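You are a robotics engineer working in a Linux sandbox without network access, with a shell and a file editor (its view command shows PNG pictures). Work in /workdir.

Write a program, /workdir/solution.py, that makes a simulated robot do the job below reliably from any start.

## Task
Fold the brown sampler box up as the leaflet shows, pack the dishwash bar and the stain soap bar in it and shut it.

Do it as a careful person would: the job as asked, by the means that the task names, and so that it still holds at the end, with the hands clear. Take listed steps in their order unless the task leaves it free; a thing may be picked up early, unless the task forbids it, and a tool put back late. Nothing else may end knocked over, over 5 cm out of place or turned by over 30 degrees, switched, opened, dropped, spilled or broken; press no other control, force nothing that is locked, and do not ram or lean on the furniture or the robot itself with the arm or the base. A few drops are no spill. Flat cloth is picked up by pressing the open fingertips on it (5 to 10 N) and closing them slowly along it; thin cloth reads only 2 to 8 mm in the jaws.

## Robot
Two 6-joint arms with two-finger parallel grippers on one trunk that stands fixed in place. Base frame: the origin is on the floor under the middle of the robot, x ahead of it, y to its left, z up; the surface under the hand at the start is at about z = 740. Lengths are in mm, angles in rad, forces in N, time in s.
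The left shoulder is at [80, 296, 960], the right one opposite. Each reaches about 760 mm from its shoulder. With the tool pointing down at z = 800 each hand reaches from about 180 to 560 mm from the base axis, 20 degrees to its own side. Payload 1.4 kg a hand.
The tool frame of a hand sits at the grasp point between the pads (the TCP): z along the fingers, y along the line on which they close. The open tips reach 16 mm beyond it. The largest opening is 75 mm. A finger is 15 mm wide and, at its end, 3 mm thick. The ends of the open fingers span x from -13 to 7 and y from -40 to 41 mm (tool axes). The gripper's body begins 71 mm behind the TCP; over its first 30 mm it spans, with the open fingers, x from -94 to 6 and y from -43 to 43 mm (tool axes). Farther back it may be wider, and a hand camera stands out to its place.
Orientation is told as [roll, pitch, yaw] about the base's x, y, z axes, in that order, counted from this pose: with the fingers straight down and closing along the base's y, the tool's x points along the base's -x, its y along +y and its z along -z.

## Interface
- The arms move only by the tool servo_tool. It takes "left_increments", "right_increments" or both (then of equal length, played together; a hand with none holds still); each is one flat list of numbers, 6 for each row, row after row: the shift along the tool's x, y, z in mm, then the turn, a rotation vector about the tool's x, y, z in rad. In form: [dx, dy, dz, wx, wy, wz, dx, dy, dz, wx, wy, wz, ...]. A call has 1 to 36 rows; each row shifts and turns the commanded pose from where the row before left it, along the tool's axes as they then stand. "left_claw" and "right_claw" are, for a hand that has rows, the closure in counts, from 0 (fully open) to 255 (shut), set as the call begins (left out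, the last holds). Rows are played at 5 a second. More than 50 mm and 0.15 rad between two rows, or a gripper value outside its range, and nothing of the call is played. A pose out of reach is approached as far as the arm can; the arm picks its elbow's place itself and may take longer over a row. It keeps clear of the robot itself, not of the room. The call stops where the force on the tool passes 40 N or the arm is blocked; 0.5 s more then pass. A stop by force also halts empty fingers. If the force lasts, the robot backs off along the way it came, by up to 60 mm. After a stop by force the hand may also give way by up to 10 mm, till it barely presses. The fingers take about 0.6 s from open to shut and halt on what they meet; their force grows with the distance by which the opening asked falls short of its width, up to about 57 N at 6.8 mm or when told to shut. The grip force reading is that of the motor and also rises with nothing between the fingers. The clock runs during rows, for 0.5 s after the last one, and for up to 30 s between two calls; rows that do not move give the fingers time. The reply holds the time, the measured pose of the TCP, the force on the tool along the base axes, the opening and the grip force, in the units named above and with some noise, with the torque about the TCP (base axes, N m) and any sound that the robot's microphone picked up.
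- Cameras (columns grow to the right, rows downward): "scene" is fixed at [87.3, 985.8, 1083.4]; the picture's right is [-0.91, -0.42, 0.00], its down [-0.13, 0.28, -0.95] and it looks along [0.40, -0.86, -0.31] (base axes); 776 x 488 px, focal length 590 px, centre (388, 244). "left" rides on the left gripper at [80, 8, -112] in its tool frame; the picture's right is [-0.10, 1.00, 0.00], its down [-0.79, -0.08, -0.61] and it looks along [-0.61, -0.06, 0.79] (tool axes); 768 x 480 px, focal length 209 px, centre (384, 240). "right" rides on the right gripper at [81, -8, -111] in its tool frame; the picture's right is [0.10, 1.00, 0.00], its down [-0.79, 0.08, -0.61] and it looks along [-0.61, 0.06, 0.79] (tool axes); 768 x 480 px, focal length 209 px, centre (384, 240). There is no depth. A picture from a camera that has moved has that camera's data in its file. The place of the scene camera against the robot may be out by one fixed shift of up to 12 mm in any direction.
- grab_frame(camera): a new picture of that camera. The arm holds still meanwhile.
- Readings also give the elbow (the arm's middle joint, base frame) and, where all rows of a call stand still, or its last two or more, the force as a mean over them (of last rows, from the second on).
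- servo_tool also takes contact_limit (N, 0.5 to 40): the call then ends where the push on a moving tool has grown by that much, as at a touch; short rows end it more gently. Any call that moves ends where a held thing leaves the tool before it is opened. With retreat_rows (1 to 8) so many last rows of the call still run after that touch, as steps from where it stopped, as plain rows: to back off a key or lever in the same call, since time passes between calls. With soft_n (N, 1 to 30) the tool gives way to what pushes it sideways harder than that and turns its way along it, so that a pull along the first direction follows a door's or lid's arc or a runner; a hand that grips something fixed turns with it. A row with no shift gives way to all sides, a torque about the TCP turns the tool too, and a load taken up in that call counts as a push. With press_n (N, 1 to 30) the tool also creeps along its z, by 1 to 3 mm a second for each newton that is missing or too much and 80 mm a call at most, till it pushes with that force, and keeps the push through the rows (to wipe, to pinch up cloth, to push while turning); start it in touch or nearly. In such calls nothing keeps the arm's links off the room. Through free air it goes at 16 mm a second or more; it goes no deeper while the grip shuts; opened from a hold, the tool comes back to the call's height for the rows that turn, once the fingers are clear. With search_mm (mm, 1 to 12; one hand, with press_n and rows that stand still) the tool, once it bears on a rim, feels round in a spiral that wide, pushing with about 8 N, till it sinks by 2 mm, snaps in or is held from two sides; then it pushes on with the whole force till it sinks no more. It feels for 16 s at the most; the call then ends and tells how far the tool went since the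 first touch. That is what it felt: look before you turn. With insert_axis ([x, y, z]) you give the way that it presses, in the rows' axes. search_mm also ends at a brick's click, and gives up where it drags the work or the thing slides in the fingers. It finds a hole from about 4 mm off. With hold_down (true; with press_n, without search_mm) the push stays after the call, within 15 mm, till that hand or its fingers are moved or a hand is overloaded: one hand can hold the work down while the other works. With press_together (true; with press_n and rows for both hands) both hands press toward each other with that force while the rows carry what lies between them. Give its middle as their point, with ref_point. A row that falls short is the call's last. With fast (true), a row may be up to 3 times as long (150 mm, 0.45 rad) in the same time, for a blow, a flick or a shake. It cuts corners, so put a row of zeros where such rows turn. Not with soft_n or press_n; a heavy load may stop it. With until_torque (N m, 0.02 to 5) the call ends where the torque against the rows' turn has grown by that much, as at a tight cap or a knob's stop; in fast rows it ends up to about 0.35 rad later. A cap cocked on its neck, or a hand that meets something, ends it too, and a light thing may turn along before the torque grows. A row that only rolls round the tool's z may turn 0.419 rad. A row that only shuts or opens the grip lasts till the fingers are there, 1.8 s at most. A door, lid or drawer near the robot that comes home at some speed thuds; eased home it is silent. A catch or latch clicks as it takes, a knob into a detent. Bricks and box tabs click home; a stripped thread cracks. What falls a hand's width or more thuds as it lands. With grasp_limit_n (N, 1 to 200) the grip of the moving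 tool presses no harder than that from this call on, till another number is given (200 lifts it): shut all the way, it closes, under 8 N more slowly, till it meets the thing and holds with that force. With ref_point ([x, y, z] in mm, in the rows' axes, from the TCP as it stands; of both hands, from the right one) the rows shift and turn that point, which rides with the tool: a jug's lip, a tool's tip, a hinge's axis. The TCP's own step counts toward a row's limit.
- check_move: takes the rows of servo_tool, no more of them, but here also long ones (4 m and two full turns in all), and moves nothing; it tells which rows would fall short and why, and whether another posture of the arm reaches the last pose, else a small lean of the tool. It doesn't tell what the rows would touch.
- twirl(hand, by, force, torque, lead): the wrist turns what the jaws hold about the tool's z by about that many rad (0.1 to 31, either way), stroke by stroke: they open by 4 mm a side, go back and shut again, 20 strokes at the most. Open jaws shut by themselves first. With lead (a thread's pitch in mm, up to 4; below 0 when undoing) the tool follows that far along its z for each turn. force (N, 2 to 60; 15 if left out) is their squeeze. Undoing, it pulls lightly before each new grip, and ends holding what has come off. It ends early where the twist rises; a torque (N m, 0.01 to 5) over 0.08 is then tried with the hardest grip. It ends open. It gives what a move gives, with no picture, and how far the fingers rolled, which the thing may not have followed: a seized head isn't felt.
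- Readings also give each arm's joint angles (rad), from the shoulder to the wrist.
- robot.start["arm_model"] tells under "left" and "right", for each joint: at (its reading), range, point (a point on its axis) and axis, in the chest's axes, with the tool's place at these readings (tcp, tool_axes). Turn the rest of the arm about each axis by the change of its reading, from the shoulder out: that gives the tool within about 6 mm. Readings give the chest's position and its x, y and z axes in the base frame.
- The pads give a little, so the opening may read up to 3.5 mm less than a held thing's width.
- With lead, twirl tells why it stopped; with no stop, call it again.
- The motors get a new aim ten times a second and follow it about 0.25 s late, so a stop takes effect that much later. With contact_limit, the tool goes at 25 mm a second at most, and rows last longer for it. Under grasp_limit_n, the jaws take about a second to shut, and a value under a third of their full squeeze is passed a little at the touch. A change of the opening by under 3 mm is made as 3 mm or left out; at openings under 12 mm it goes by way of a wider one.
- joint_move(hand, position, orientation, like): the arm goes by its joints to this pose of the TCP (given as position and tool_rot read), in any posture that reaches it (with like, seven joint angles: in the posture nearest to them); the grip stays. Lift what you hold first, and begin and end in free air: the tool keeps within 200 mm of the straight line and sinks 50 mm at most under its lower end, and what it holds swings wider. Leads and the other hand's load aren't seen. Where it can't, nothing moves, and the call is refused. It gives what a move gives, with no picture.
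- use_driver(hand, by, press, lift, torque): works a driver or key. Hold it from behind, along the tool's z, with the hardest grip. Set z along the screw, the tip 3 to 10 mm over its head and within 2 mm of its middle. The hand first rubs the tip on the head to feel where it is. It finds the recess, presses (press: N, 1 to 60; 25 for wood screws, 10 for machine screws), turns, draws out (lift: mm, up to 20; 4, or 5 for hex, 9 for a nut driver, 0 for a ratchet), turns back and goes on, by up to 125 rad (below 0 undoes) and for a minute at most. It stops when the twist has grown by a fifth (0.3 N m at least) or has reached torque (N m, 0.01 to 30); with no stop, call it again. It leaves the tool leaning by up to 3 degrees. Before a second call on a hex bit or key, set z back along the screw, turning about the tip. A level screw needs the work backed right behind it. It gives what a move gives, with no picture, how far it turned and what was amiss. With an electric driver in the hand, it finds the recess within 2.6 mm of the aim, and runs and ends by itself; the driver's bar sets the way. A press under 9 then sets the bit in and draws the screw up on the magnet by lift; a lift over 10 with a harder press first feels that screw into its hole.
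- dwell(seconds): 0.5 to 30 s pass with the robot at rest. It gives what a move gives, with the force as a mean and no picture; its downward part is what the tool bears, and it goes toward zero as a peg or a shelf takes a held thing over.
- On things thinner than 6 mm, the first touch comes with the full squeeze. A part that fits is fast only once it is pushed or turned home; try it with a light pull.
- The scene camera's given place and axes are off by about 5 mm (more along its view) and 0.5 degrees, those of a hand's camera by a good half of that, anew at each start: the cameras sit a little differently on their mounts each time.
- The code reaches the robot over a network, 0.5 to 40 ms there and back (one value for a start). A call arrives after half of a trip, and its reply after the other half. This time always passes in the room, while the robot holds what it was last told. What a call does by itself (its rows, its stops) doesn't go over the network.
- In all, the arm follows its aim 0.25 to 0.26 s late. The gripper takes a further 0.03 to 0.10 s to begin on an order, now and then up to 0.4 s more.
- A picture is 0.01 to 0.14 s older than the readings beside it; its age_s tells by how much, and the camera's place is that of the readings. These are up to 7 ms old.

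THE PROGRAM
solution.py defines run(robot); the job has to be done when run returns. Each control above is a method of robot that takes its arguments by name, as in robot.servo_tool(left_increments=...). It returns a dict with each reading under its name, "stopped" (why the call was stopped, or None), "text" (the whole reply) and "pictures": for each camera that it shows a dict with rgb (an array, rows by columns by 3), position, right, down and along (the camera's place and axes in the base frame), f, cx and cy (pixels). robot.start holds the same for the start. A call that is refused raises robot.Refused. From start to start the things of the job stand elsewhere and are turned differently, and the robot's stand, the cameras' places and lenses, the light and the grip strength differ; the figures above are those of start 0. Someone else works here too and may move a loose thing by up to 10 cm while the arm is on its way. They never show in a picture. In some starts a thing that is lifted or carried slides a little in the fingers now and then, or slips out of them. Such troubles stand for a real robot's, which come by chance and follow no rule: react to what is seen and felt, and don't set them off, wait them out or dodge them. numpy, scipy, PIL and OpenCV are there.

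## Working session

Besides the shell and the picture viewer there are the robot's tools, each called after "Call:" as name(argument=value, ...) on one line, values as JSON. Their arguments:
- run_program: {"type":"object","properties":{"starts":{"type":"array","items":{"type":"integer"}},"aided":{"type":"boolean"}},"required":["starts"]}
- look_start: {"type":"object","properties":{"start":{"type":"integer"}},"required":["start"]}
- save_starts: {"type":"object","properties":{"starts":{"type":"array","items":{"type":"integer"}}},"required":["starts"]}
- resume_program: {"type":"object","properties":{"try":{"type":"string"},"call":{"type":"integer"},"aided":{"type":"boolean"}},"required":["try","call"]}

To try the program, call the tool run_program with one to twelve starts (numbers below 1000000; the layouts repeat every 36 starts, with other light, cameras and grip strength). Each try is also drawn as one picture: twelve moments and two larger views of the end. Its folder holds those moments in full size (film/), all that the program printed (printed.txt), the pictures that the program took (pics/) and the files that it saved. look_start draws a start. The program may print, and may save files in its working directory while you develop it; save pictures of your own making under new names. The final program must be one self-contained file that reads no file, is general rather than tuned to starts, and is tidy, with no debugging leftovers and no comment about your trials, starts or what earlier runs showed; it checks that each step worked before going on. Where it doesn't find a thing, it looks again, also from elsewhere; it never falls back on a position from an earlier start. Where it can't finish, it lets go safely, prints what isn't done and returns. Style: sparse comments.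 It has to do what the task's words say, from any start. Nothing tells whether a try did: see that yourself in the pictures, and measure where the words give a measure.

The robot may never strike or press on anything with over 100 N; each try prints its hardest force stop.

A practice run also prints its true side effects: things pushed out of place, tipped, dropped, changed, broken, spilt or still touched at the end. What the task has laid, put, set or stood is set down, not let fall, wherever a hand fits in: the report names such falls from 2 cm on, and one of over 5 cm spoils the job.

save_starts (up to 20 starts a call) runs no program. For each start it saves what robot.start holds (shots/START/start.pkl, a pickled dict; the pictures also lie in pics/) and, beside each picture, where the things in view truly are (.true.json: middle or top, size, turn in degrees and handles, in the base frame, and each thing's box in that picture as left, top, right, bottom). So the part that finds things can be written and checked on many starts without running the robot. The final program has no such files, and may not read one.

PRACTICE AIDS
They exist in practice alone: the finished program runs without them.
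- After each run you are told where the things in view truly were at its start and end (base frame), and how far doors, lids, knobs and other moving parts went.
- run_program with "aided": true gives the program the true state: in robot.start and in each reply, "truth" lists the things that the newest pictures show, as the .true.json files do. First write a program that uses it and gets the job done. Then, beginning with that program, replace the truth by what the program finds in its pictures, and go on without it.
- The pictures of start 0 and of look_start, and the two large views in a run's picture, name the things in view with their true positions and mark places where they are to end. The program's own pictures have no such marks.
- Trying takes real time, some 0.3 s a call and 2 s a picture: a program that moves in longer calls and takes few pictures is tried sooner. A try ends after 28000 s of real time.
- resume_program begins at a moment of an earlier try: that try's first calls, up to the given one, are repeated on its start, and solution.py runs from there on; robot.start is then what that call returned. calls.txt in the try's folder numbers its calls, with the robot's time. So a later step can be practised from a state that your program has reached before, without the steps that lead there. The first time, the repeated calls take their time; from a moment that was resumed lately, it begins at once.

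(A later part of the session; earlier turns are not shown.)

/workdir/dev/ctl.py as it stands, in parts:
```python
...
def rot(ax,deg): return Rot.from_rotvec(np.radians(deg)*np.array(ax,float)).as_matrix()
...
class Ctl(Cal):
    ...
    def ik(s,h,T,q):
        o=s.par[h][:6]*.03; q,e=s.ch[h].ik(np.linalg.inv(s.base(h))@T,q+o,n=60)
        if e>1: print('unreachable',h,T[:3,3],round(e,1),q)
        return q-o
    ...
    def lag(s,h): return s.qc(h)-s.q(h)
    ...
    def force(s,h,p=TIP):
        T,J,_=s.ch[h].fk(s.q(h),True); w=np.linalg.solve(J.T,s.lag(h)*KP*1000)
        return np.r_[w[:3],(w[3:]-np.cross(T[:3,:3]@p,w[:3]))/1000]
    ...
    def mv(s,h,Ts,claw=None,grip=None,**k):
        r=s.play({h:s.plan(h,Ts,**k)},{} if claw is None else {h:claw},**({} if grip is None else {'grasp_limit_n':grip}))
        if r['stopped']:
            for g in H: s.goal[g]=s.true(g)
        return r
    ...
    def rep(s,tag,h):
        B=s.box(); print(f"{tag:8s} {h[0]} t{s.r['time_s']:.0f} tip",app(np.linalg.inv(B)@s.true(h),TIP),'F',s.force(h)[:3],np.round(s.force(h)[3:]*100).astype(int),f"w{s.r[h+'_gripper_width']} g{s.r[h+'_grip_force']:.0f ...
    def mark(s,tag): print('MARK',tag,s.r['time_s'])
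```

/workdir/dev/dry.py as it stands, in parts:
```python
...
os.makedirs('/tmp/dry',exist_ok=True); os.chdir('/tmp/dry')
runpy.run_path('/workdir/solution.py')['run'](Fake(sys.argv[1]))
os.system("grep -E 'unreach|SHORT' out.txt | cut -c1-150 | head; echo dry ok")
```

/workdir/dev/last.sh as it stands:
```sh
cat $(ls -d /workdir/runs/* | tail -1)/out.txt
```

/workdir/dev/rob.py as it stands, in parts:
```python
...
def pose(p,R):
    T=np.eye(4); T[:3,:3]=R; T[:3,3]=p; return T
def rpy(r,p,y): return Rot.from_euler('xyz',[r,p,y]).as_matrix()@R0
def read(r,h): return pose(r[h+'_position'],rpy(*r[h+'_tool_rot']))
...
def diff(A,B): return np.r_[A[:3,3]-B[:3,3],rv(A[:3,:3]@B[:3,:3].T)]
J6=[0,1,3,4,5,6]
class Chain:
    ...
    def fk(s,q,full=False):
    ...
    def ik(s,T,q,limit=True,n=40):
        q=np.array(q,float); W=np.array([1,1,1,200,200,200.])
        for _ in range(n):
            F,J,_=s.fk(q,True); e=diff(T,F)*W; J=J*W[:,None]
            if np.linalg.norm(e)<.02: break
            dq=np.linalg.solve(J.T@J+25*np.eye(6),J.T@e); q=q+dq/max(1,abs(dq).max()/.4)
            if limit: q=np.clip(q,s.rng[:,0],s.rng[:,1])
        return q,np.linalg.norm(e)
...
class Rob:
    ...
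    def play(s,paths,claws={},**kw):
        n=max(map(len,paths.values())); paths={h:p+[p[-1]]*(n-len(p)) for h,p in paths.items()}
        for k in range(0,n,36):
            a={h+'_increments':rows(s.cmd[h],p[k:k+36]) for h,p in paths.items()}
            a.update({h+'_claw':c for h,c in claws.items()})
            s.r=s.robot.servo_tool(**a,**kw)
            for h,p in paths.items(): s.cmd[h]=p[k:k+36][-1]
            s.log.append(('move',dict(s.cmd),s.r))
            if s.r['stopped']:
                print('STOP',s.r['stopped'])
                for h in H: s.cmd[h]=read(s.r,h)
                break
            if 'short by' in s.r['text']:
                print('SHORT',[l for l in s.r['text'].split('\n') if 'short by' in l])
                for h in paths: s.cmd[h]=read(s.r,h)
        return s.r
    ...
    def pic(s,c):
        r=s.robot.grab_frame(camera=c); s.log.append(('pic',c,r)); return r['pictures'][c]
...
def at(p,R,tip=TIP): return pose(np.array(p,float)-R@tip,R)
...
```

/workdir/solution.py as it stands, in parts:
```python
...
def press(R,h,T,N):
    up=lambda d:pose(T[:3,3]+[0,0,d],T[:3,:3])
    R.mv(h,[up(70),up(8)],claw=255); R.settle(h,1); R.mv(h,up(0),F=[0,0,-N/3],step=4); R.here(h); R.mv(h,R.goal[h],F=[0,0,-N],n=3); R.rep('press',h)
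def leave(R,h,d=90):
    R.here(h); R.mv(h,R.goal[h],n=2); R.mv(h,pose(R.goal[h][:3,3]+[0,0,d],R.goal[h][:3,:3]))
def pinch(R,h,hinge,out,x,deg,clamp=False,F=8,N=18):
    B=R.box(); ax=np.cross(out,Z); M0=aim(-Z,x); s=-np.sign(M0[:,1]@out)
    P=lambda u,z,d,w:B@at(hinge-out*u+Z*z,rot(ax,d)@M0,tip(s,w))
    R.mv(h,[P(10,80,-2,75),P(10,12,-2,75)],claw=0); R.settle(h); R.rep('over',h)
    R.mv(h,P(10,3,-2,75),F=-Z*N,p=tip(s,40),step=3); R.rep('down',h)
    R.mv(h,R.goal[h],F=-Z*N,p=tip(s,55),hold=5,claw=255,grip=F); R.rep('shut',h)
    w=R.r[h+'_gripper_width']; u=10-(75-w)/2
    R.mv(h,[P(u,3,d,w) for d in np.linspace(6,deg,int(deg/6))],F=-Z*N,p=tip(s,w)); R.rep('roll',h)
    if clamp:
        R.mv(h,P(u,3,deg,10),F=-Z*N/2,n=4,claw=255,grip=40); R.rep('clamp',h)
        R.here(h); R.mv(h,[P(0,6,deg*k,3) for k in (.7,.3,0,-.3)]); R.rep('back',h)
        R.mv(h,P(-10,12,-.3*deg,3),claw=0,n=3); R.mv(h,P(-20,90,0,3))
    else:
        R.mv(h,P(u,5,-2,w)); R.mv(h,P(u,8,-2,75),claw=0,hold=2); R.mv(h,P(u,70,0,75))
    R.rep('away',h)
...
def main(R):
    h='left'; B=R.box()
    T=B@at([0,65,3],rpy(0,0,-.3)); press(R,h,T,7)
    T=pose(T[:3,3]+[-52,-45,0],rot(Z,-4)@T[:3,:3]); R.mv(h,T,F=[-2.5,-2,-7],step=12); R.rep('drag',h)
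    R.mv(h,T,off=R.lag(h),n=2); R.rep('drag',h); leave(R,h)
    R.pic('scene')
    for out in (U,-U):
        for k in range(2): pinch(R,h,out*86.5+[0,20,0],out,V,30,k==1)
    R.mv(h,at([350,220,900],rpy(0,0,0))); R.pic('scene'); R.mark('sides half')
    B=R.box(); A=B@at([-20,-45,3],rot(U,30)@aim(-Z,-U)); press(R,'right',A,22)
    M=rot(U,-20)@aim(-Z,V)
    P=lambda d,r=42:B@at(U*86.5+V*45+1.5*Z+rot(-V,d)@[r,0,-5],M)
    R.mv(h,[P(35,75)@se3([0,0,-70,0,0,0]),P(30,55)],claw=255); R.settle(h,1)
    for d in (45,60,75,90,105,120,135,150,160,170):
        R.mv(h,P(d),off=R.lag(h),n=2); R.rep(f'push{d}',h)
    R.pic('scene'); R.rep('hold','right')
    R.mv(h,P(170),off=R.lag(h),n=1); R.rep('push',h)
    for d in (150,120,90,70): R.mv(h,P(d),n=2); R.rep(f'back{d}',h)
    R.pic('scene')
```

Call:
run_program(starts=[13], aided=true)

```text
start 13: the program ran to its end; ended at 89 s after 72 calls; force stops 15, the hardest at 75 N; side effects: sampler is still touched; picture: runs/012_start13/film.png
truly, at the start (base frame, mm): brown sampler box middle [452.0, 91.0, 741.0], turned 4.0 degrees; dishwash bar middle [325.0, -253.0, 749.0], turned 169.0 degrees; brown sampler box inside top [452.0, 93.0, 743.0], turned 4.0 degrees; stain soap bar middle [450.0, -267.0, 749.0], turned 138.0 degrees; brown sampler box left lid wing middle [331.0, 302.0, 741.0], turned to 0.0 degrees (shut 90.0, open 0.0); brown sampler box inner wall middle [466.0, -84.0, 741.0], turned to 0.0 degrees (shut 90.0, open 0.0); brown sampler box left front ear middle [346.0, -25.0, 741.0], turned to -0.0 degrees (shut 90.0, open 0.0); brown sampler box lid flap middle [428.0, 407.0, 741.0], turned to 0.0 degrees (shut 90.0, open 0.0); brown sampler box wall top middle [463.0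, -52.0, 741.0], turned to -0.0 degrees (shut 90.0, open 0.0); brown sampler box lid middle [436.0, 307.0, 741.0], turned to 0.0 degrees (shut 90.0, open 0.0); brown sampler box front wall middle [461.0, -20.0, 741.0], turned to -0.0 degrees (shut 90.0, open 0.0); brown sampler box left back ear middle [329.0, 189.0, 741.0], turned to 0.0 degrees (shut 90.0, open 0.0); brown sampler box left side middle [337.0, 82.0, 741.0], turned to -0.0 degrees (shut 90.0, open 0.0); brown sampler box back wall middle [444.0, 201.0, 741.0], turned to -0.0 degrees (shut 90.0, open 0.0); brown sampler box right lid wing middle [539.0, 318.0, 741.0], turned to 0.0 degrees (shut 90.0, open 0.0); brown sampler box right front ear middle [576.0, -7.0, 741.0], turned to -0.0 degrees (shut 90.0, open 0.0)
truly, at the end (base frame, mm): brown sampler box middle [358.0, 68.0, 741.0], turned 4.0 degrees; dishwash bar middle [325.0, -253.0, 749.0], turned 169.0 degrees; brown sampler box inside top [358.0, 70.0, 743.0], turned 4.0 degrees; stain soap bar middle [450.0, -267.0, 749.0], turned 138.0 degrees; brown sampler box front wall middle [366.0, -42.0, 742.0], turned to 0.0 degrees (shut 90.0, open 0.0); brown sampler box right side middle [473.0, 77.0, 742.0], turned to 0.1 degrees (shut 90.0, open 0.0); brown sampler box right back ear middle [465.0, 184.0, 742.0], turned to 0.7 degrees (shut 90.0, open 0.0); brown sampler box wall top middle [369.0, -74.0, 742.0], turned to -0.0 degrees (shut 90.0, open 0.0); brown sampler box left side middle [243.0, 60.0, 742.0], turned to 0.0 degrees (shut 90.0, open 0.0); brown sampler box left front ear middle [251.0, -47.0, 742.0], turned to 0.2 degrees (shut 90.0, open 0.0); brown sampler box inner wall middle [371.0, -106.0, 742.0], turned to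 0.0 degrees (shut 90.0, open 0.0); brown sampler box back wall middle [350.0, 179.0, 741.0], turned to 0.0 degrees (shut 90.0, open 0.0); brown sampler box right front ear middle [481.0, -30.0, 742.0], turned to 0.3 degrees (shut 90.0, open 0.0); brown sampler box right lid wing middle [446.0, 295.0, 742.0], turned to 0.1 degrees (shut 90.0, open 0.0); brown sampler box left back ear middle [235.0, 167.0, 742.0], turned to 0.2 degrees (shut 90.0, open 0.0); brown sampler box lid middle [342.0, 284.0, 741.0], turned to -0.0 degrees (shut 90.0, open 0.0)
truly, parts that move: brown sampler box left lid wing turns from 90 (shut) to 0 (open) degrees: 0 at the start, 0 to 0 on the way, 0 at the end; brown sampler box inner wall turns from 90 (shut) to 0 (open) degrees: 0 at the start, 0 to 0 on the way, 0 at the end; brown sampler box left front ear turns from 90 (shut) to 0 (open) degrees: -0 at the start, -0 to 0.3 on the way, 0.2 at the end; brown sampler box lid flap turns from 90 (shut) to 0 (open) degrees: 0 at the start, 0 to 0 on the way, 0 at the end; brown sampler box wall top turns from 90 (shut) to 0 (open) degrees: -0 at the start, -0 to -0 on the way, -0 at the end; brown sampler box lid turns from 90 (shut) to 0 (open) degrees: 0 at the start, -0.2 to 0 on the way, -0 at the end; brown sampler box front wall turns from 90 (shut) to 0 (open) degrees: -0 at the start, -0 to 0.3 on the way, 0 at the end; brown sampler box left back ear turns from 90 (shut) to 0 (open) degrees: 0 at the start, 0 to 0.3 on the way, 0.2 at the end
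```

```bash
cd /workdir; sh dev/last.sh
```

```text
press    l t6 tip [-3.  67.4  0.1] F [ 0.7 -0.3 -6.1] [ 4 14  0] w0.0 g46 [452.0, 91.0, 741.0] 4.0 t0  
STOP stopped in row 6 (left hand): the force on the tool passed its limit at 40 N (the readings are from after the stop); the commanded pose is now the measured one
drag     l t8 tip [-0.8 66.6  3.2] F [ 0.3 -0.3 -0.2] [ 8 10  2] w0.0 g0 [431.0, 74.0, 741.0] 4.0 t0  
drag     l t9 tip [-4.8 62.6  2.9] F [-9.6  3.   0.3] [-160 -202   20] w0.0 g0 [418.0, 63.0, 742.0] 5.0 t0  
unreachable left [502.6  95.3 835.5] 35.3 [ 0.5  1.2  0.4  1.5  1.6 -0.8]
unreachable left [514.4  91.8 834.1] 31.3 [ 0.5  1.2  0.4  1.4  1.6 -0.9]
unreachable left [526.3  88.3 832.7] 29.9 [ 0.5  1.3  0.4  1.4  1.5 -1. ]
unreachable left [526.3  88.3 810. ] 21.1 [ 0.5  1.3  0.4  1.4  1.5 -1. ]
unreachable left [526.3  88.3 787.3] 15.5 [ 0.5  1.3  0.4  1.4  1.5 -1. ]
unreachable left [526.3  88.3 764.7] 17.6 [ 0.5  1.4  0.4  1.3  1.5 -1. ]
unreachable left [526.3  88.3 764.7] 19.2 [ 0.5  1.4  0.5  1.3  1.5 -1. ]
unreachable left [526.3  88.3 764.7] 19.2 [ 0.5  1.4  0.5  1.3  1.5 -1. ]
unreachable left [526.3  88.3 764.7] 17.6 [ 0.5  1.4  0.4  1.3  1.5 -1. ]
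unreachable left [526.3  88.3 764.7] 17.6 [ 0.5  1.4  0.4  1.3  1.5 -1. ]
over     l t16 tip [99.4 31.2  8. ] F [-52.3  27.   -2.8] [ -688 -1331  -187] w75.0 g0 [414.0, 58.0, 742.0] 5.0 t0  
unreachable left [526.3  88.3 761.7] 19.0 [ 0.5  1.4  0.4  1.3  1.5 -1. ]
unreachable left [526.3  88.3 758.7] 19.2 [ 0.5  1.4  0.4  1.3  1.5 -1. ]
unreachable left [526.3  88.3 755.7] 19.0 [ 0.5  1.4  0.4  1.3  1.5 -1. ]
unreachable left [526.3  88.3 764.7] 18.0 [ 0.5  1.4  0.4  1.3  1.5 -1. ]
STOP stopped in row 3 (left hand): the force on the tool passed its limit at 56 N (the readings are from after the stop); the commanded pose is now the measured one
down     l t18 tip [98.2 33.1  2. ] F [ 94.8 -51.2   5.8] [1266 2400  449] w74.8 g0 [414.0, 58.0, 742.0] 5.0 t0 ribaea=1 
STOP stopped in row 3 (left hand): the force on the tool passed its limit at 64 N (the readings are from after the stop); the commanded pose is now the measured one
shut     l t19 tip [103.6  30.3   0.7] F [-41.9  22.7  -2.6] [ -563 -1060  -217] w69.8 g0 [413.0, 58.0, 742.0] 5.0 t0 ribaea=1 
STOP stopped in row 4 (left hand): the force on the tool passed its limit at 75 N (the readings are from after the stop); the commanded pose is now the measured one
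roll     l t21 tip [127.4  10.5  33.7] F [-1.4  0.9 -0.1] [-22 -39 -11] w69.7 g0 [407.0, 61.0, 741.0] 5.0 t0 ribaea=1 
unreachable left [527.3  86.2 767.6] 1.8 [ 0.5  1.4  0.3  1.3  1.6 -1. ]
unreachable left [526.3  88.3 757.8] 19.2 [ 0.5  1.4  0.4  1.3  1.5 -1. ]
unreachable left [528.8  88.5 760.7] 21.1 [ 0.5  1.4  0.4  1.3  1.5 -1. ]
unreachable left [526.3  88.3 757.8] 19.2 [ 0.5  1.4  0.4  1.3  1.5 -1. ]
unreachable left [528.7  88.5 781.8] 16.0 [ 0.5  1.3  0.4  1.3  1.5 -1. ]
unreachable left [528.5  88.5 802.9] 15.3 [ 0.5  1.3  0.4  1.4  1.6 -1. ]
unreachable left [528.3  88.5 824. ] 19.6 [ 0.5  1.3  0.4  1.4  1.6 -1. ]
unreachable left [528.8  88.5 760.7] 21.2 [ 0.5  1.4  0.4  1.3  1.5 -1. ]
away     l t24 tip [120.9  20.1  55.4] F [ 37.6 -20.4   9.5] [514 968 131] w74.8 g0 [399.0, 63.0, 742.0] 5.0 t0 ribaea=1 
unreachable left [511.3  93.3 832.7] 32.0 [ 0.5  1.2  0.5  1.4  1.5 -1. ]
unreachable left [511.3  93.3 810. ] 6.4 [ 0.5  1.2  0.6  1.3  1.5 -1. ]
unreachable left [511.3  93.3 787.3] 5.4 [ 0.5  1.5  0.   1.5  1.5 -1. ]
unreachable left [511.3  93.3 764.7] 2.8 [ 0.5  1.4  0.3  1.4  1.5 -1. ]
unreachable left [528.3  88.5 824. ] 17.9 [ 0.5  1.3  0.5  1.4  1.6 -1. ]
unreachable left [511.3  93.3 764.7] 2.8 [ 0.5  1.4  0.3  1.4  1.5 -1. ]
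unreachable left [511.3  93.3 764.7] 2.8 [ 0.5  1.4  0.3  1.4  1.5 -1. ]
unreachable left [511.3  93.3 764.7] 2.8 [ 0.5  1.4  0.3  1.4  1.5 -1. ]
unreachable left [511.3  93.3 764.7] 2.8 [ 0.5  1.4  0.3  1.4  1.5 -1. ]
over     l t28 tip [115.1  19.8  11.6] F [ 370.8 -194.    34.1] [4851 9456 1303] w74.8 g0 [399.0, 63.0, 742.0] 5.0 t0 ribaea=1 
unreachable left [511.3  93.3 761.7] 2.5 [ 0.5  1.4  0.3  1.4  1.5 -1. ]
unreachable left [511.3  93.3 758.7] 2.2 [ 0.5  1.5  0.3  1.4  1.5 -1. ]
unreachable left [511.3  93.3 755.7] 1.9 [ 0.5  1.5  0.3  1.4  1.5 -1. ]
unreachable left [511.3  93.3 764.7] 2.8 [ 0.5  1.4  0.3  1.4  1.5 -1. ]
STOP stopped in row 3 (left hand): the force on the tool passed its limit at 49 N (the readings are from after the stop); the commanded pose is now the measured one
down     l t29 tip [113.4  21.8   3.7] F [-84.   43.9  -6.1] [-1096 -2138  -311] w74.8 g0 [399.0, 63.0, 741.0] 5.0 t0 risi=1 ribaea=1 
STOP stopped in row 3 (left hand): the force on the tool passed its limit at 64 N (the readings are from after the stop); the commanded pose is now the measured one
shut     l t30 tip [120.4  20.5   5.4] F [ 19.2 -10.2   1.4] [257 492  80] w68.2 g0 [398.0, 62.0, 741.0] 5.0 t0 risi=1 ribaea=1 
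STOP stopped in row 4 (left hand): the force on the tool passed its limit at 59 N (the readings are from after the stop); the commanded pose is now the measured one
roll     l t32 tip [134.9   5.6  29.6] F [-0.2  0.3  0.1] [-8 -5 -2] w71.0 g0 [376.0, 73.0, 741.0] 5.0 t0 ribaea=1 
STOP stopped in row 4 (left hand): the force on the tool passed its limit at 53 N (the readings are from after the stop); the commanded pose is now the measured one
clamp    l t33 tip [105.1  17.5  15.4] F [ 0.5 -0.5  0.1] [12 13  9] w39.4 g0 [382.0, 72.0, 741.0] 5.0 t0 ribaea=1 
unreachable left [487.3  91.1 759.6] 7.1 [ 0.5  1.6  0.   1.5  1.5 -1. ]
back     l t35 tip [ 98.3  14.6 -10.9] F [-14.4   9.1  -1.9] [-270 -421  -39] w39.1 g0 [389.0, 68.0, 741.0] 5.0 t0 ribaea=1 
unreachable left [490.6  91.4 761.6] 23.1 [ 0.5  1.4  0.5  1.4  1.5 -1. ]
unreachable left [493.9  91.7 763.6] 22.9 [ 0.5  1.4  0.5  1.4  1.5 -1. ]
unreachable left [497.3  92.  765.6] 23.0 [ 0.5  1.4  0.5  1.4  1.5 -1. ]
unreachable left [487.3  91.1 759.6] 25.2 [ 0.5  1.4  0.4  1.5  1.5 -1. ]
unreachable left [499.8  92.3 791.7] 20.9 [ 0.5  1.3  0.5  1.4  1.5 -1. ]
unreachable left [502.2  92.5 817.9] 34.6 [ 0.5  1.3  0.4  1.5  1.5 -1. ]
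unreachable left [504.7  92.7 844. ] 18.3 [ 0.5  1.2  0.4  1.5  1.6 -1. ]
unreachable left [497.3  92.  765.6] 18.7 [ 0.5  1.4  0.5  1.4  1.5 -1. ]
away     l t38 tip [101.8  14.3  78.8] F [ 92.7 -50.1  24.5] [1186 2313  334] w75.0 g0 [394.0, 72.0, 742.0] 5.0 t0 ribaea=1 
unreachable left [504.7  92.7 844. ] 16.8 [ 0.5  1.2  0.4  1.5  1.6 -1. ]
over     l t42 tip [-110.8   17.7    8.7] F [ 2.2 -2.3 -3. ] [75  5 26] w75.0 g0 [394.0, 72.0, 742.0] 5.0 t0 ribaea=1 
STOP stopped in row 3 (left hand): the force on the tool passed its limit at 51 N (the readings are from after the stop); the commanded pose is now the measured one
down     l t43 tip [-117.6   23.7   -0.4] F [-0.1 -0.1 -0. ] [ 1 -1 -3] w74.9 g0 [394.0, 72.0, 741.0] 5.0 t0 ribaea=1 
STOP stopped in row 3 (left hand): the force on the tool passed its limit at 47 N (the readings are from after the stop); the commanded pose is now the measured one
shut     l t44 tip [-114.3   23.9   -0.2] F [ 0.1 -0.   0.1] [0 3 0] w69.8 g1 [391.0, 72.0, 741.0] 5.0 t0 ribaea=1 
STOP stopped in row 6 (left hand): the force on the tool passed its limit at 49 N (the readings are from after the stop); the commanded pose is now the measured one
roll     l t46 tip [-115.6   24.7   11.3] F [-0.5 -0.   0.2] [ -2 -14  -1] w71.4 g0 [392.0, 72.0, 741.0] 5.0 t0 ribaea=1 
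away     l t49 tip [-112.3   19.5   61.3] F [ 2.4 -0.4  6.1] [ 1 97 -7] w75.0 g0 [393.0, 73.0, 742.0] 5.0 t0 ribaea=1 
over     l t52 tip [-111.8   19.2   10.2] F [-0.7  1.6  5.6] [-62  12 -33] w75.0 g0 [393.0, 73.0, 742.0] 5.0 t0 ribaea=1 
STOP stopped in row 3 (left hand): the force on the tool passed its limit at 59 N (the readings are from after the stop); the commanded pose is now the measured one
down     l t54 tip [-117.9   26.    -0. ] F [ 0.3 -0.1  0.2] [3 6 1] w74.9 g0 [393.0, 73.0, 741.0] 5.0 t0 ribaea=1 
STOP stopped in row 3 (left hand): the force on the tool passed its limit at 43 N (the readings are from after the stop); the commanded pose is now the measured one
shut     l t54 tip [-115.2   25.6   -0.2] F [-0.5  0.7  0.3] [-18 -15  -3] w68.8 g0 [390.0, 73.0, 741.0] 5.0 t0 ribaea=1 
STOP stopped in row 6 (left hand): the force on the tool passed its limit at 49 N (the readings are from after the stop); the commanded pose is now the measured one
roll     l t56 tip [-114.6   25.7   12.9] F [ 0.8 -0.7  0. ] [18 20 -2] w70.9 g0 [390.0, 73.0, 741.0] 5.0 t0 ribaea=1 
clamp    l t58 tip [-93.3  26.5   9.1] F [-2.   1.9 -7.8] [-59 -85 -31] w29.4 g0 [388.0, 72.0, 741.0] 5.0 t0 ribaea=1 
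back     l t60 tip [-81.3  25.3   2.7] F [-3.9  1.5  1.7] [ -58 -105  -13] w0.0 g46 [384.0, 72.0, 741.0] 5.0 t0 ribaea=1 
away     l t62 tip [-68.3  17.8  83.9] F [0.2 2.1 4.2] [-48  40 -21] w74.8 g0 [359.0, 67.0, 741.0] 4.0 t0 ribaea=1 
MARK sides half 65.3
STOP stopped in row 3 (right hand): the force on the tool passed its limit at 50 N (the readings are from after the stop); the commanded pose is now the measured one
press    r t71 tip [-21.6 -42.3   3.4] F [-0.2 -0.3  0.1] [ 5 -4 -4] w0.0 g0 [358.0, 68.0, 741.0] 4.0 t0 ribaea=1 
push45   l t76 tip [121.3  44.4  23.3] F [-6.3  1.2  0.2] [ -52 -173   45] w0.0 g44 [358.0, 68.0, 741.0] 4.0 t0 ribaea=1 
push60   l t77 tip [111.3  42.6  35.3] F [ 0.7 -0.3  0.6] [ 5 15  3] w0.0 g44 [358.0, 68.0, 741.0] 4.0 t0 ribaea=1 
push75   l t78 tip [103.   43.6  40.3] F [ 4.1 -1.6  1.1] [ 48 108 -15] w0.0 g44 [358.0, 68.0, 741.0] 4.0 t0 ribaea=1 
push90   l t79 tip [92.7 43.  43.3] F [-0.7 -0.2  0.9] [  8 -22  14] w0.0 g44 [358.0, 68.0, 741.0] 4.0 t0 ribaea=1 
push105  l t80 tip [79.9 44.5 44.4] F [-1.9  0.   0.1] [ -5 -63  26] w0.0 g44 [358.0, 68.0, 741.0] 4.0 t0 ribaea=1 
push120  l t81 tip [71.3 43.9 41.1] F [-3.1  0.9 -0.3] [-33 -97  31] w0.0 g44 [358.0, 68.0, 741.0] 4.0 t0 ribaea=1 
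push135  l t82 tip [61.3 46.  33.5] F [-2.9  0.2  0.3] [-20 -88  32] w0.0 g44 [358.0, 68.0, 741.0] 4.0 t0 ribaea=1 
push150  l t83 tip [52.9 43.8 27.5] F [-3.1  0.6 -0.2] [-35 -96  33] w0.0 g44 [358.0, 68.0, 741.0] 4.0 t0 ribaea=1 
push160  l t84 tip [51.5 43.1 22.9] F [-0.6 -0.4 -1. ] [ -8 -28  20] w0.0 g44 [358.0, 68.0, 741.0] 4.0 t0 ribaea=1 
push170  l t85 tip [47.4 43.6 16.1] F [ 5.  -2.6 -2.3] [ 54 122  -7] w0.0 g44 [358.0, 68.0, 741.0] 4.0 t0 ribaea=1 
hold     r t85 tip [-21.2 -42.2   3.6] F [-1.6 -0.6  0.5] [  7 -35 -25] w0.0 g0 [358.0, 68.0, 741.0] 4.0 t0 ribaea=1 
push     l t86 tip [49.9 41.3 12.8] F [ 1.6 -0.7 -1.1] [13 42  5] w0.0 g44 [358.0, 68.0, 741.0] 4.0 t0 ribaea=1 
back150  l t86 tip [53.9 44.  24.8] F [ 3.1 -0.9  1.4] [ 38  94 -27] w0.0 g44 [358.0, 68.0, 741.0] 4.0 t0 ribaea=1 
back120  l t87 tip [72.8 42.8 42.5] F [ 6.3 -1.5 -0.2] [ 51 174 -46] w0.0 g44 [358.0, 68.0, 741.0] 4.0 t0 ribaea=1 
back90   l t88 tip [96.  43.9 45.1] F [ 2.6 -0.5 -0. ] [ 16  82 -29] w0.0 g44 [358.0, 68.0, 741.0] 4.0 t0 ribaea=1 
back70   l t89 tip [107.5  44.5  39.5] F [ 3.8 -0.5  0.2] [ 14 107 -30] w0.0 g44 [358.0, 68.0, 741.0] 4.0 t0 ribaea=1 
```

```bash
cd /workdir; cat > dev/st2.py <<'E'
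import sys,glob; sys.path.insert(0,'/workdir/dev')
from rob import *
np.set_printoptions(precision=2)
L=pickle.load(open(sys.argv[1]+'/log.pkl','rb')); ch={h:Chain(L[0][2],h) for h in H}
h='left'
for i,(k,c,r) in enumerate(L):
    if k!='move' or not (i<int(sys.argv[2]) or i>int(sys.argv[3])): continue
    q=np.array(r[h+'_joint angles'])[J6]; qc,e=ch[h].ik(c[h],q)
    F,J,_=ch[h].fk(q,True); w=np.r_[np.array(r[h+'_force'])/1000,r[h+'_torque']]
    print(i,'S' if r['stopped'] else ' ',q,'lag mrad',np.round((qc-q)*1000).astype(int),'tau',-J.T@w,'F',r[h+'_force'],'dx',np.round(diff(c[h],F)[:3],1))
E
python3 dev/st2.py runs/012_start13 12 60; python3 -c "
import pickle
L=pickle.load(open('/workdir/runs/012_start13/log.pkl','rb')); print(L[4][2]['text']); print(L[5][2]['text'])"
```

```text
1   [0.33 0.98 1.24 0.98 1.57 0.06] lag mrad [  2   2   3 -20  -6  12] tau [-0.07  0.48 -0.36 -0.7  -0.04  0.12] F [-2.0, 0.8, 2.4] dx [ 2.3 -3.3 -2.3]
2   [0.34 0.99 1.24 0.96 1.56 0.07] lag mrad [  2  -3  12 -19  -6  14] tau [ 0.27 -0.64 -2.68 -2.45 -0.24  0.12] F [-8.5, 3.9, 3.1] dx [ 0.2 -2.8 -1.8]
3   [0.34 0.99 1.26 0.94 1.56 0.07] lag mrad [  0  14  -1 -10  -1   3] tau [-0.45  2.27 -0.16 -1.45  0.18 -0.02] F [-4.8, 0.6, 7.9] dx [-0.3 -0.3 -5.9]
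4   [0.34 1.   1.26 0.94 1.56 0.07] lag mrad [  0  29  11 -42   1   0] tau [ 0.57 10.4   4.8  -1.11 -0.17  0.07] F [1.1, 1.1, 25.7] dx [  0.    0.2 -15.7]
5 S [0.44 0.91 1.42 0.84 1.67 0.08] lag mrad [  57   14   66   -2 -154   80] tau [-0.31  1.37  0.11 -0.71  0.05 -0.05] F [-2.0, -0.1, 4.7] dx [-46.6 -34.  -15.3]
6   [0.47 0.9  1.45 0.84 1.64 0.11] lag mrad [  5  -6  15   1 -81  38] tau [ 1.41  3.83  2.81  0.59 -0.98  0.28] F [5.2, 1.8, 8.0] dx [-11.7 -13.1  -0.1]
7   [0.47 0.9  1.44 0.84 1.62 0.12] lag mrad [ 2 -2  3 -5 22 -9] tau [ 0.14  0.97 -1.39 -1.84  0.05 -0.02] F [-6.0, 3.2, 6.0] dx [1.9 2.7 0.1]
8   [0.47 0.76 1.33 1.08 1.64 0.11] lag mrad [  2  -9 -12  31   5  -4] tau [ 0.05 -0.78 -0.2   0.36  0.12 -0.12] F [0.5, -0.4, -2.5] dx [-2.5  1.4  7.2]
10   [ 0.48  1.39  0.44  1.38  1.55 -1.03] lag mrad [ -2   9 -18   6  -9  -8] tau [-0.19 -0.22 -0.34 -0.38  0.04 -0.13] F [-1.5, 0.1, 0.2] dx [ 1.2 -0.9 -0.3]
11   [ 0.48  1.41  0.41  1.4   1.55 -1.03] lag mrad [ -2 -15  15 -12 -13 -13] tau [-0.14 -0.08 -0.7  -1.12 -0.03 -0.27] F [-4.1, 1.3, 1.7] dx [ 1.9 -1.9  3. ]
61   [ 0.41  0.66  1.68  0.67  1.26 -1.1 ] lag mrad [ -1  -4   4 -18   4  11] tau [ 0.57  0.24  2.1   1.67 -0.21  0.37] F [7.1, -1.6, -2.3] dx [ 3.3 -0.5  0.8]
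62   [ 0.42  0.65  1.74  0.62  1.26 -1.09] lag mrad [  2  -6   2 -18   1  14] tau [ 0.56 -0.03  1.88  1.57 -0.25  0.31] F [6.7, -1.6, -3.0] dx [ 3.4 -2.4  2.1]
63   [ 0.43  0.64  1.79  0.58  1.26 -1.07] lag mrad [  0  -5   3 -22  -1  12] tau [ 0.26  0.24  2.28  1.75 -0.16  0.38] F [7.1, -2.6, -2.8] dx [ 4.  -2.3  1.3]
64   [ 0.44  0.64  1.81  0.55  1.26 -1.07] lag mrad [  0   2   1 -17  -1  12] tau [ 0.06  0.25  0.83  0.54 -0.04  0.15] F [2.3, -0.8, -0.4] dx [ 2.2 -1.8 -0.8]
65   [ 0.44  0.64  1.84  0.52  1.26 -1.07] lag mrad [  0  13  -7 -10  -1  12] tau [ 0.09  1.17  0.53 -0.12 -0.02  0.06] F [-0.1, 0.6, 3.6] dx [ 1.8 -1.6 -3.1]
67   [ 0.44  0.66  1.83  0.51  1.26 -1.07] lag mrad [-1  6 -1  0 -1 12] tau [-0.08 -0.6  -2.17 -1.46  0.   -0.16] F [-5.7, 2.9, 1.5] dx [-1.3  0.7 -2.2]
68   [ 0.43  0.64  1.8   0.56  1.26 -1.07] lag mrad [ 0 -2 -8 15 -2 -7] tau [-0.03 -1.56 -0.59  0.24 -0.09  0.03] F [0.8, -0.6, -4.8] dx [-0.3 -0.2  2.1]
69   [ 0.41  0.65  1.7   0.65  1.26 -1.08] lag mrad [ -2   9  -8  16  -5 -13] tau [-0.66 -0.73 -2.46 -1.74  0.25 -0.39] F [-7.4, 1.5, 1.1] dx [-1.9  0.9 -2. ]
70   [ 0.39  0.72  1.57  0.72  1.26 -1.11] lag mrad [  0   5  -2  14  -9 -12] tau [-0.46 -0.8  -2.27 -1.61  0.14 -0.36] F [-6.8, 1.6, 0.6] dx [-3.3 -0.2 -1.4]
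71   [ 0.37  0.77  1.5   0.75  1.26 -1.13] lag mrad [ -2   3  -5   9 -12 -10] tau [-0.53 -0.71 -2.27 -1.72  0.13 -0.34] F [-7.1, 1.6, 1.1] dx [-0.8 -0.6 -0.2]
time_s: 6.3
left_position: [446.8, 160.9, 755.7]
left_tool_rot: [-0.004, 0.059, -0.267]
left_force: [1.1, 1.1, 25.7]
left_torque: [-0.03, -0.22, -0.01]
left_gripper_width: 0.0
left_grip_force: 46.3
left_joint angles: [0.335, 0.998, 0.0, 1.262, 0.941, 1.564, 0.068]
left_elbow: [289.0, 220.0, 1103.1]
right_position: [333.4, -215.6, 953.4]
right_tool_rot: [-0.002, -0.013, 0.009]
right_force: [-0.6, 0.0, -0.1]
right_torque: [0.02, -0.01, 0.01]
right_gripper_width: 75.0
right_grip_force: 0.2
right_joint angles: [0.264, 0.209, 0.0, 1.696, 1.225, 1.576, 0.255]
right_elbow: [132.0, -280.2, 1218.1]
left joints allow a turn about the tool's z of: [2.094, -1.92]
chest position: [-0.3, -0.1, 960.0]
chest axes: [[1.0, 0.0, 0.0003], [0.0, 1.0, 0.0001], [-0.0003, -0.0001, 1.0]]
time_s: 8.1
left_position: [427.3, 142.7, 759.0]
left_tool_rot: [0.098, 0.012, -0.358]
left_force: [-2.0, -0.1, 4.7]
left_torque: [0.07, 0.03, 0.04]
left_gripper_width: 0.0
left_grip_force: 0.5
left_joint angles: [0.436, 0.909, 0.0, 1.415, 0.836, 1.667, 0.077]
left_elbow: [266.9, 203.8, 1122.1]
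right_position: [333.4, -215.6, 953.5]
right_tool_rot: [-0.002, -0.013, 0.009]
right_force: [-0.6, -0.1, 0.3]
right_torque: [-0.04, 0.0, 0.0]
right_gripper_width: 75.0
right_grip_force: 0.0
right_joint angles: [0.264, 0.209, 0.0, 1.696, 1.225, 1.576, 0.255]
right_elbow: [132.0, -280.9, 1218.0]
left joints allow a turn about the tool's z of: [2.094, -1.92]
chest position: [0.0, 0.0, 960.0]
chest axes: [[1.0, 0.0, 0.0], [0.0, 1.0, 0.0], [0.0, 0.0, 1.0]]
stops so far: 1, the hardest at 40 N
stopped in row 6 (left hand): the force on the tool passed its limit at 40 N (the readings are from after the stop); the commanded pose is now the measured one
```

```bash
cd /workdir; sed -i 's/^KP=.*/KP=np.array([260,260,260,20,20,20.])/' dev/ctl.py
python3 - <<'E'
s=open('/workdir/solution.py').read()
a=s.index("    T=B@at([0,65,3]"); b=s.index("    R.pic('scene')\n    for out")
s=s[:a]+'''    T=at([370,250,738],rpy(0,0,0))@np.eye(4); T=at([280,330,738],rpy(0,0,0)); press(R,h,T,20); o=R.off[h].copy(); R.mark('id')
    for j in range(6):
        for sg in (1,-1,0):
            R.mv(h,R.goal[h],off=o+np.eye(6)[j]*sg*[.008,.008,.012,.05,.05,.05][j],n=1,hold=2)
    leave(R,h)
    T=B@at([0,65,3],rpy(0,0,-.3)); press(R,h,T,7)
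    T=pose(T[:3,3]+[-70,50,0],rot(Z,-4)@T[:3,:3]); R.mv(h,T,F=[-2.5,2,-7],step=12); R.rep('drag',h)
    R.mv(h,T,off=R.lag(h),n=2); R.rep('drag',h); leave(R,h)
'''+s[b:]
s=s.replace("out*86.5+[0,20,0]","out*86.5+[0,30,0]").replace("P(10,80,-2,75)","P(10,60,-2,75)")
open('/workdir/solution.py','w').write(s)
s=open('/workdir/dev/rob.py').read()
s=s.replace("print('STOP',s.r['stopped'])","print('STOP',s.r['stopped'][:85])")
open('/workdir/dev/rob.py','w').write(s)
s=open('/workdir/dev/ctl.py').read()
s=s.replace("if e>1: print('unreachable',h,T[:3,3],round(e,1),q)","if e>1 and s.r['time_s']!=getattr(s,'ut',0): print('unreachable',h,T[:3,3],round(e,1),q); s.ut=s.r['time_s']")
s=s.replace(""",np.round(s.force(h)[3:]*100).astype(int),""",""",np.round(s.r[h+'_force']).astype(int),""")
open('/workdir/dev/ctl.py','w').write(s)
E
python3 dev/dry.py 13 | tail -3
```

```text
dry ok
```

Call:
run_program(starts=[13], aided=true)

```text
start 13: the program ran to its end; ended at 118 s after 96 calls; force stops 0; side effects: sampler is still touched; picture: runs/013_start13/film.png
truly, at the start (base frame, mm): brown sampler box middle [452.0, 91.0, 741.0], turned 4.0 degrees; dishwash bar middle [325.0, -253.0, 749.0], turned 169.0 degrees; brown sampler box inside top [452.0, 93.0, 743.0], turned 4.0 degrees; stain soap bar middle [450.0, -267.0, 749.0], turned 138.0 degrees; brown sampler box left lid wing middle [331.0, 302.0, 741.0], turned to 0.0 degrees (shut 90.0, open 0.0); brown sampler box inner wall middle [466.0, -84.0, 741.0], turned to 0.0 degrees (shut 90.0, open 0.0); brown sampler box left front ear middle [346.0, -25.0, 741.0], turned to -0.0 degrees (shut 90.0, open 0.0); brown sampler box lid flap middle [428.0, 407.0, 741.0], turned to 0.0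 degrees (shut 90.0, open 0.0); brown sampler box wall top middle [463.0, -52.0, 741.0], turned to -0.0 degrees (shut 90.0, open 0.0); brown sampler box lid middle [436.0, 307.0, 741.0], turned to 0.0 degrees (shut 90.0, open 0.0); brown sampler box front wall middle [461.0, -20.0, 741.0], turned to -0.0 degrees (shut 90.0, open 0.0); brown sampler box left back ear middle [329.0, 189.0, 741.0], turned to 0.0 degrees (shut 90.0, open 0.0); brown sampler box left side middle [337.0, 82.0, 741.0], turned to -0.0 degrees (shut 90.0, open 0.0); brown sampler box back wall middle [444.0, 201.0, 741.0], turned to -0.0 degrees (shut 90.0, open 0.0); brown sampler box right lid wing middle [539.0, 318.0, 741.0], turned to 0.0 degrees (shut 90.0, open 0.0); brown sampler box right front ear middle [576.0, -7.0, 741.0], turned to -0.0 degrees (shut 90.0, open 0.0)
truly, at the end (base frame, mm): brown sampler box middle [368.0, 121.0, 741.0], turned 3.0 degrees; dishwash bar middle [325.0, -253.0, 749.0], turned 169.0 degrees; brown sampler box inside top [368.0, 122.0, 743.0], turned 3.0 degrees; stain soap bar middle [450.0, -267.0, 749.0], turned 138.0 degrees; brown sampler box front wall middle [374.0, 10.0, 741.0], turned to 0.0 degrees (shut 90.0, open 0.0); brown sampler box right side middle [482.0, 127.0, 748.0], turned to 12.3 degrees (shut 90.0, open 0.0); brown sampler box right back ear middle [476.0, 235.0, 748.0], turned to 0.1 degrees (shut 90.0, open 0.0); brown sampler box wall top middle [376.0, -22.0, 742.0], turned to -0.0 degrees (shut 90.0, open 0.0); brown sampler box left front ear middle [259.0, 7.0, 746.0], turned to 0.2 degrees (shut 90.0, open 0.0); brown sampler box left side middle [252.0, 114.0, 746.0], turned to 8.6 degrees (shut 90.0, open 0.0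); brown sampler box inner wall middle [377.0, -54.0, 742.0], turned to -0.0 degrees (shut 90.0, open 0.0); brown sampler box back wall middle [361.0, 231.0, 741.0], turned to 0.0 degrees (shut 90.0, open 0.0); brown sampler box right front ear middle [488.0, 20.0, 748.0], turned to 0.0 degrees (shut 90.0, open 0.0); brown sampler box right lid wing middle [460.0, 346.0, 742.0], turned to 0.1 degrees (shut 90.0, open 0.0); brown sampler box left back ear middle [247.0, 222.0, 746.0], turned to 0.2 degrees (shut 90.0, open 0.0); brown sampler box lid middle [356.0, 337.0, 742.0], turned to -0.0 degrees (shut 90.0, open 0.0)
truly, parts that move: brown sampler box left lid wing turns from 90 (shut) to 0 (open) degrees: 0 at the start, 0 to 0.1 on the way, 0.1 at the end; brown sampler box inner wall turns from 90 (shut) to 0 (open) degrees: 0 at the start, 0 to 0 on the way, -0 at the end; brown sampler box left front ear turns from 90 (shut) to 0 (open) degrees: -0 at the start, -0 to 0.2 on the way, 0.2 at the end; brown sampler box lid flap turns from 90 (shut) to 0 (open) degrees: 0 at the start, 0 to 0 on the way, 0 at the end; brown sampler box wall top turns from 90 (shut) to 0 (open) degrees: -0 at the start, -0 to -0 on the way, -0 at the end; brown sampler box lid turns from 90 (shut) to 0 (open) degrees: 0 at the start, -0.1 to 0 on the way, -0 at the end; brown sampler box front wall turns from 90 (shut) to 0 (open) degrees: -0 at the start, -0 to 0.2 on the way, 0 at the end; brown sampler box left back ear turns from 90 (shut) to 0 (open) degrees: 0 at the start, 0 to 0.2 on the way, 0.2 at the end
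```

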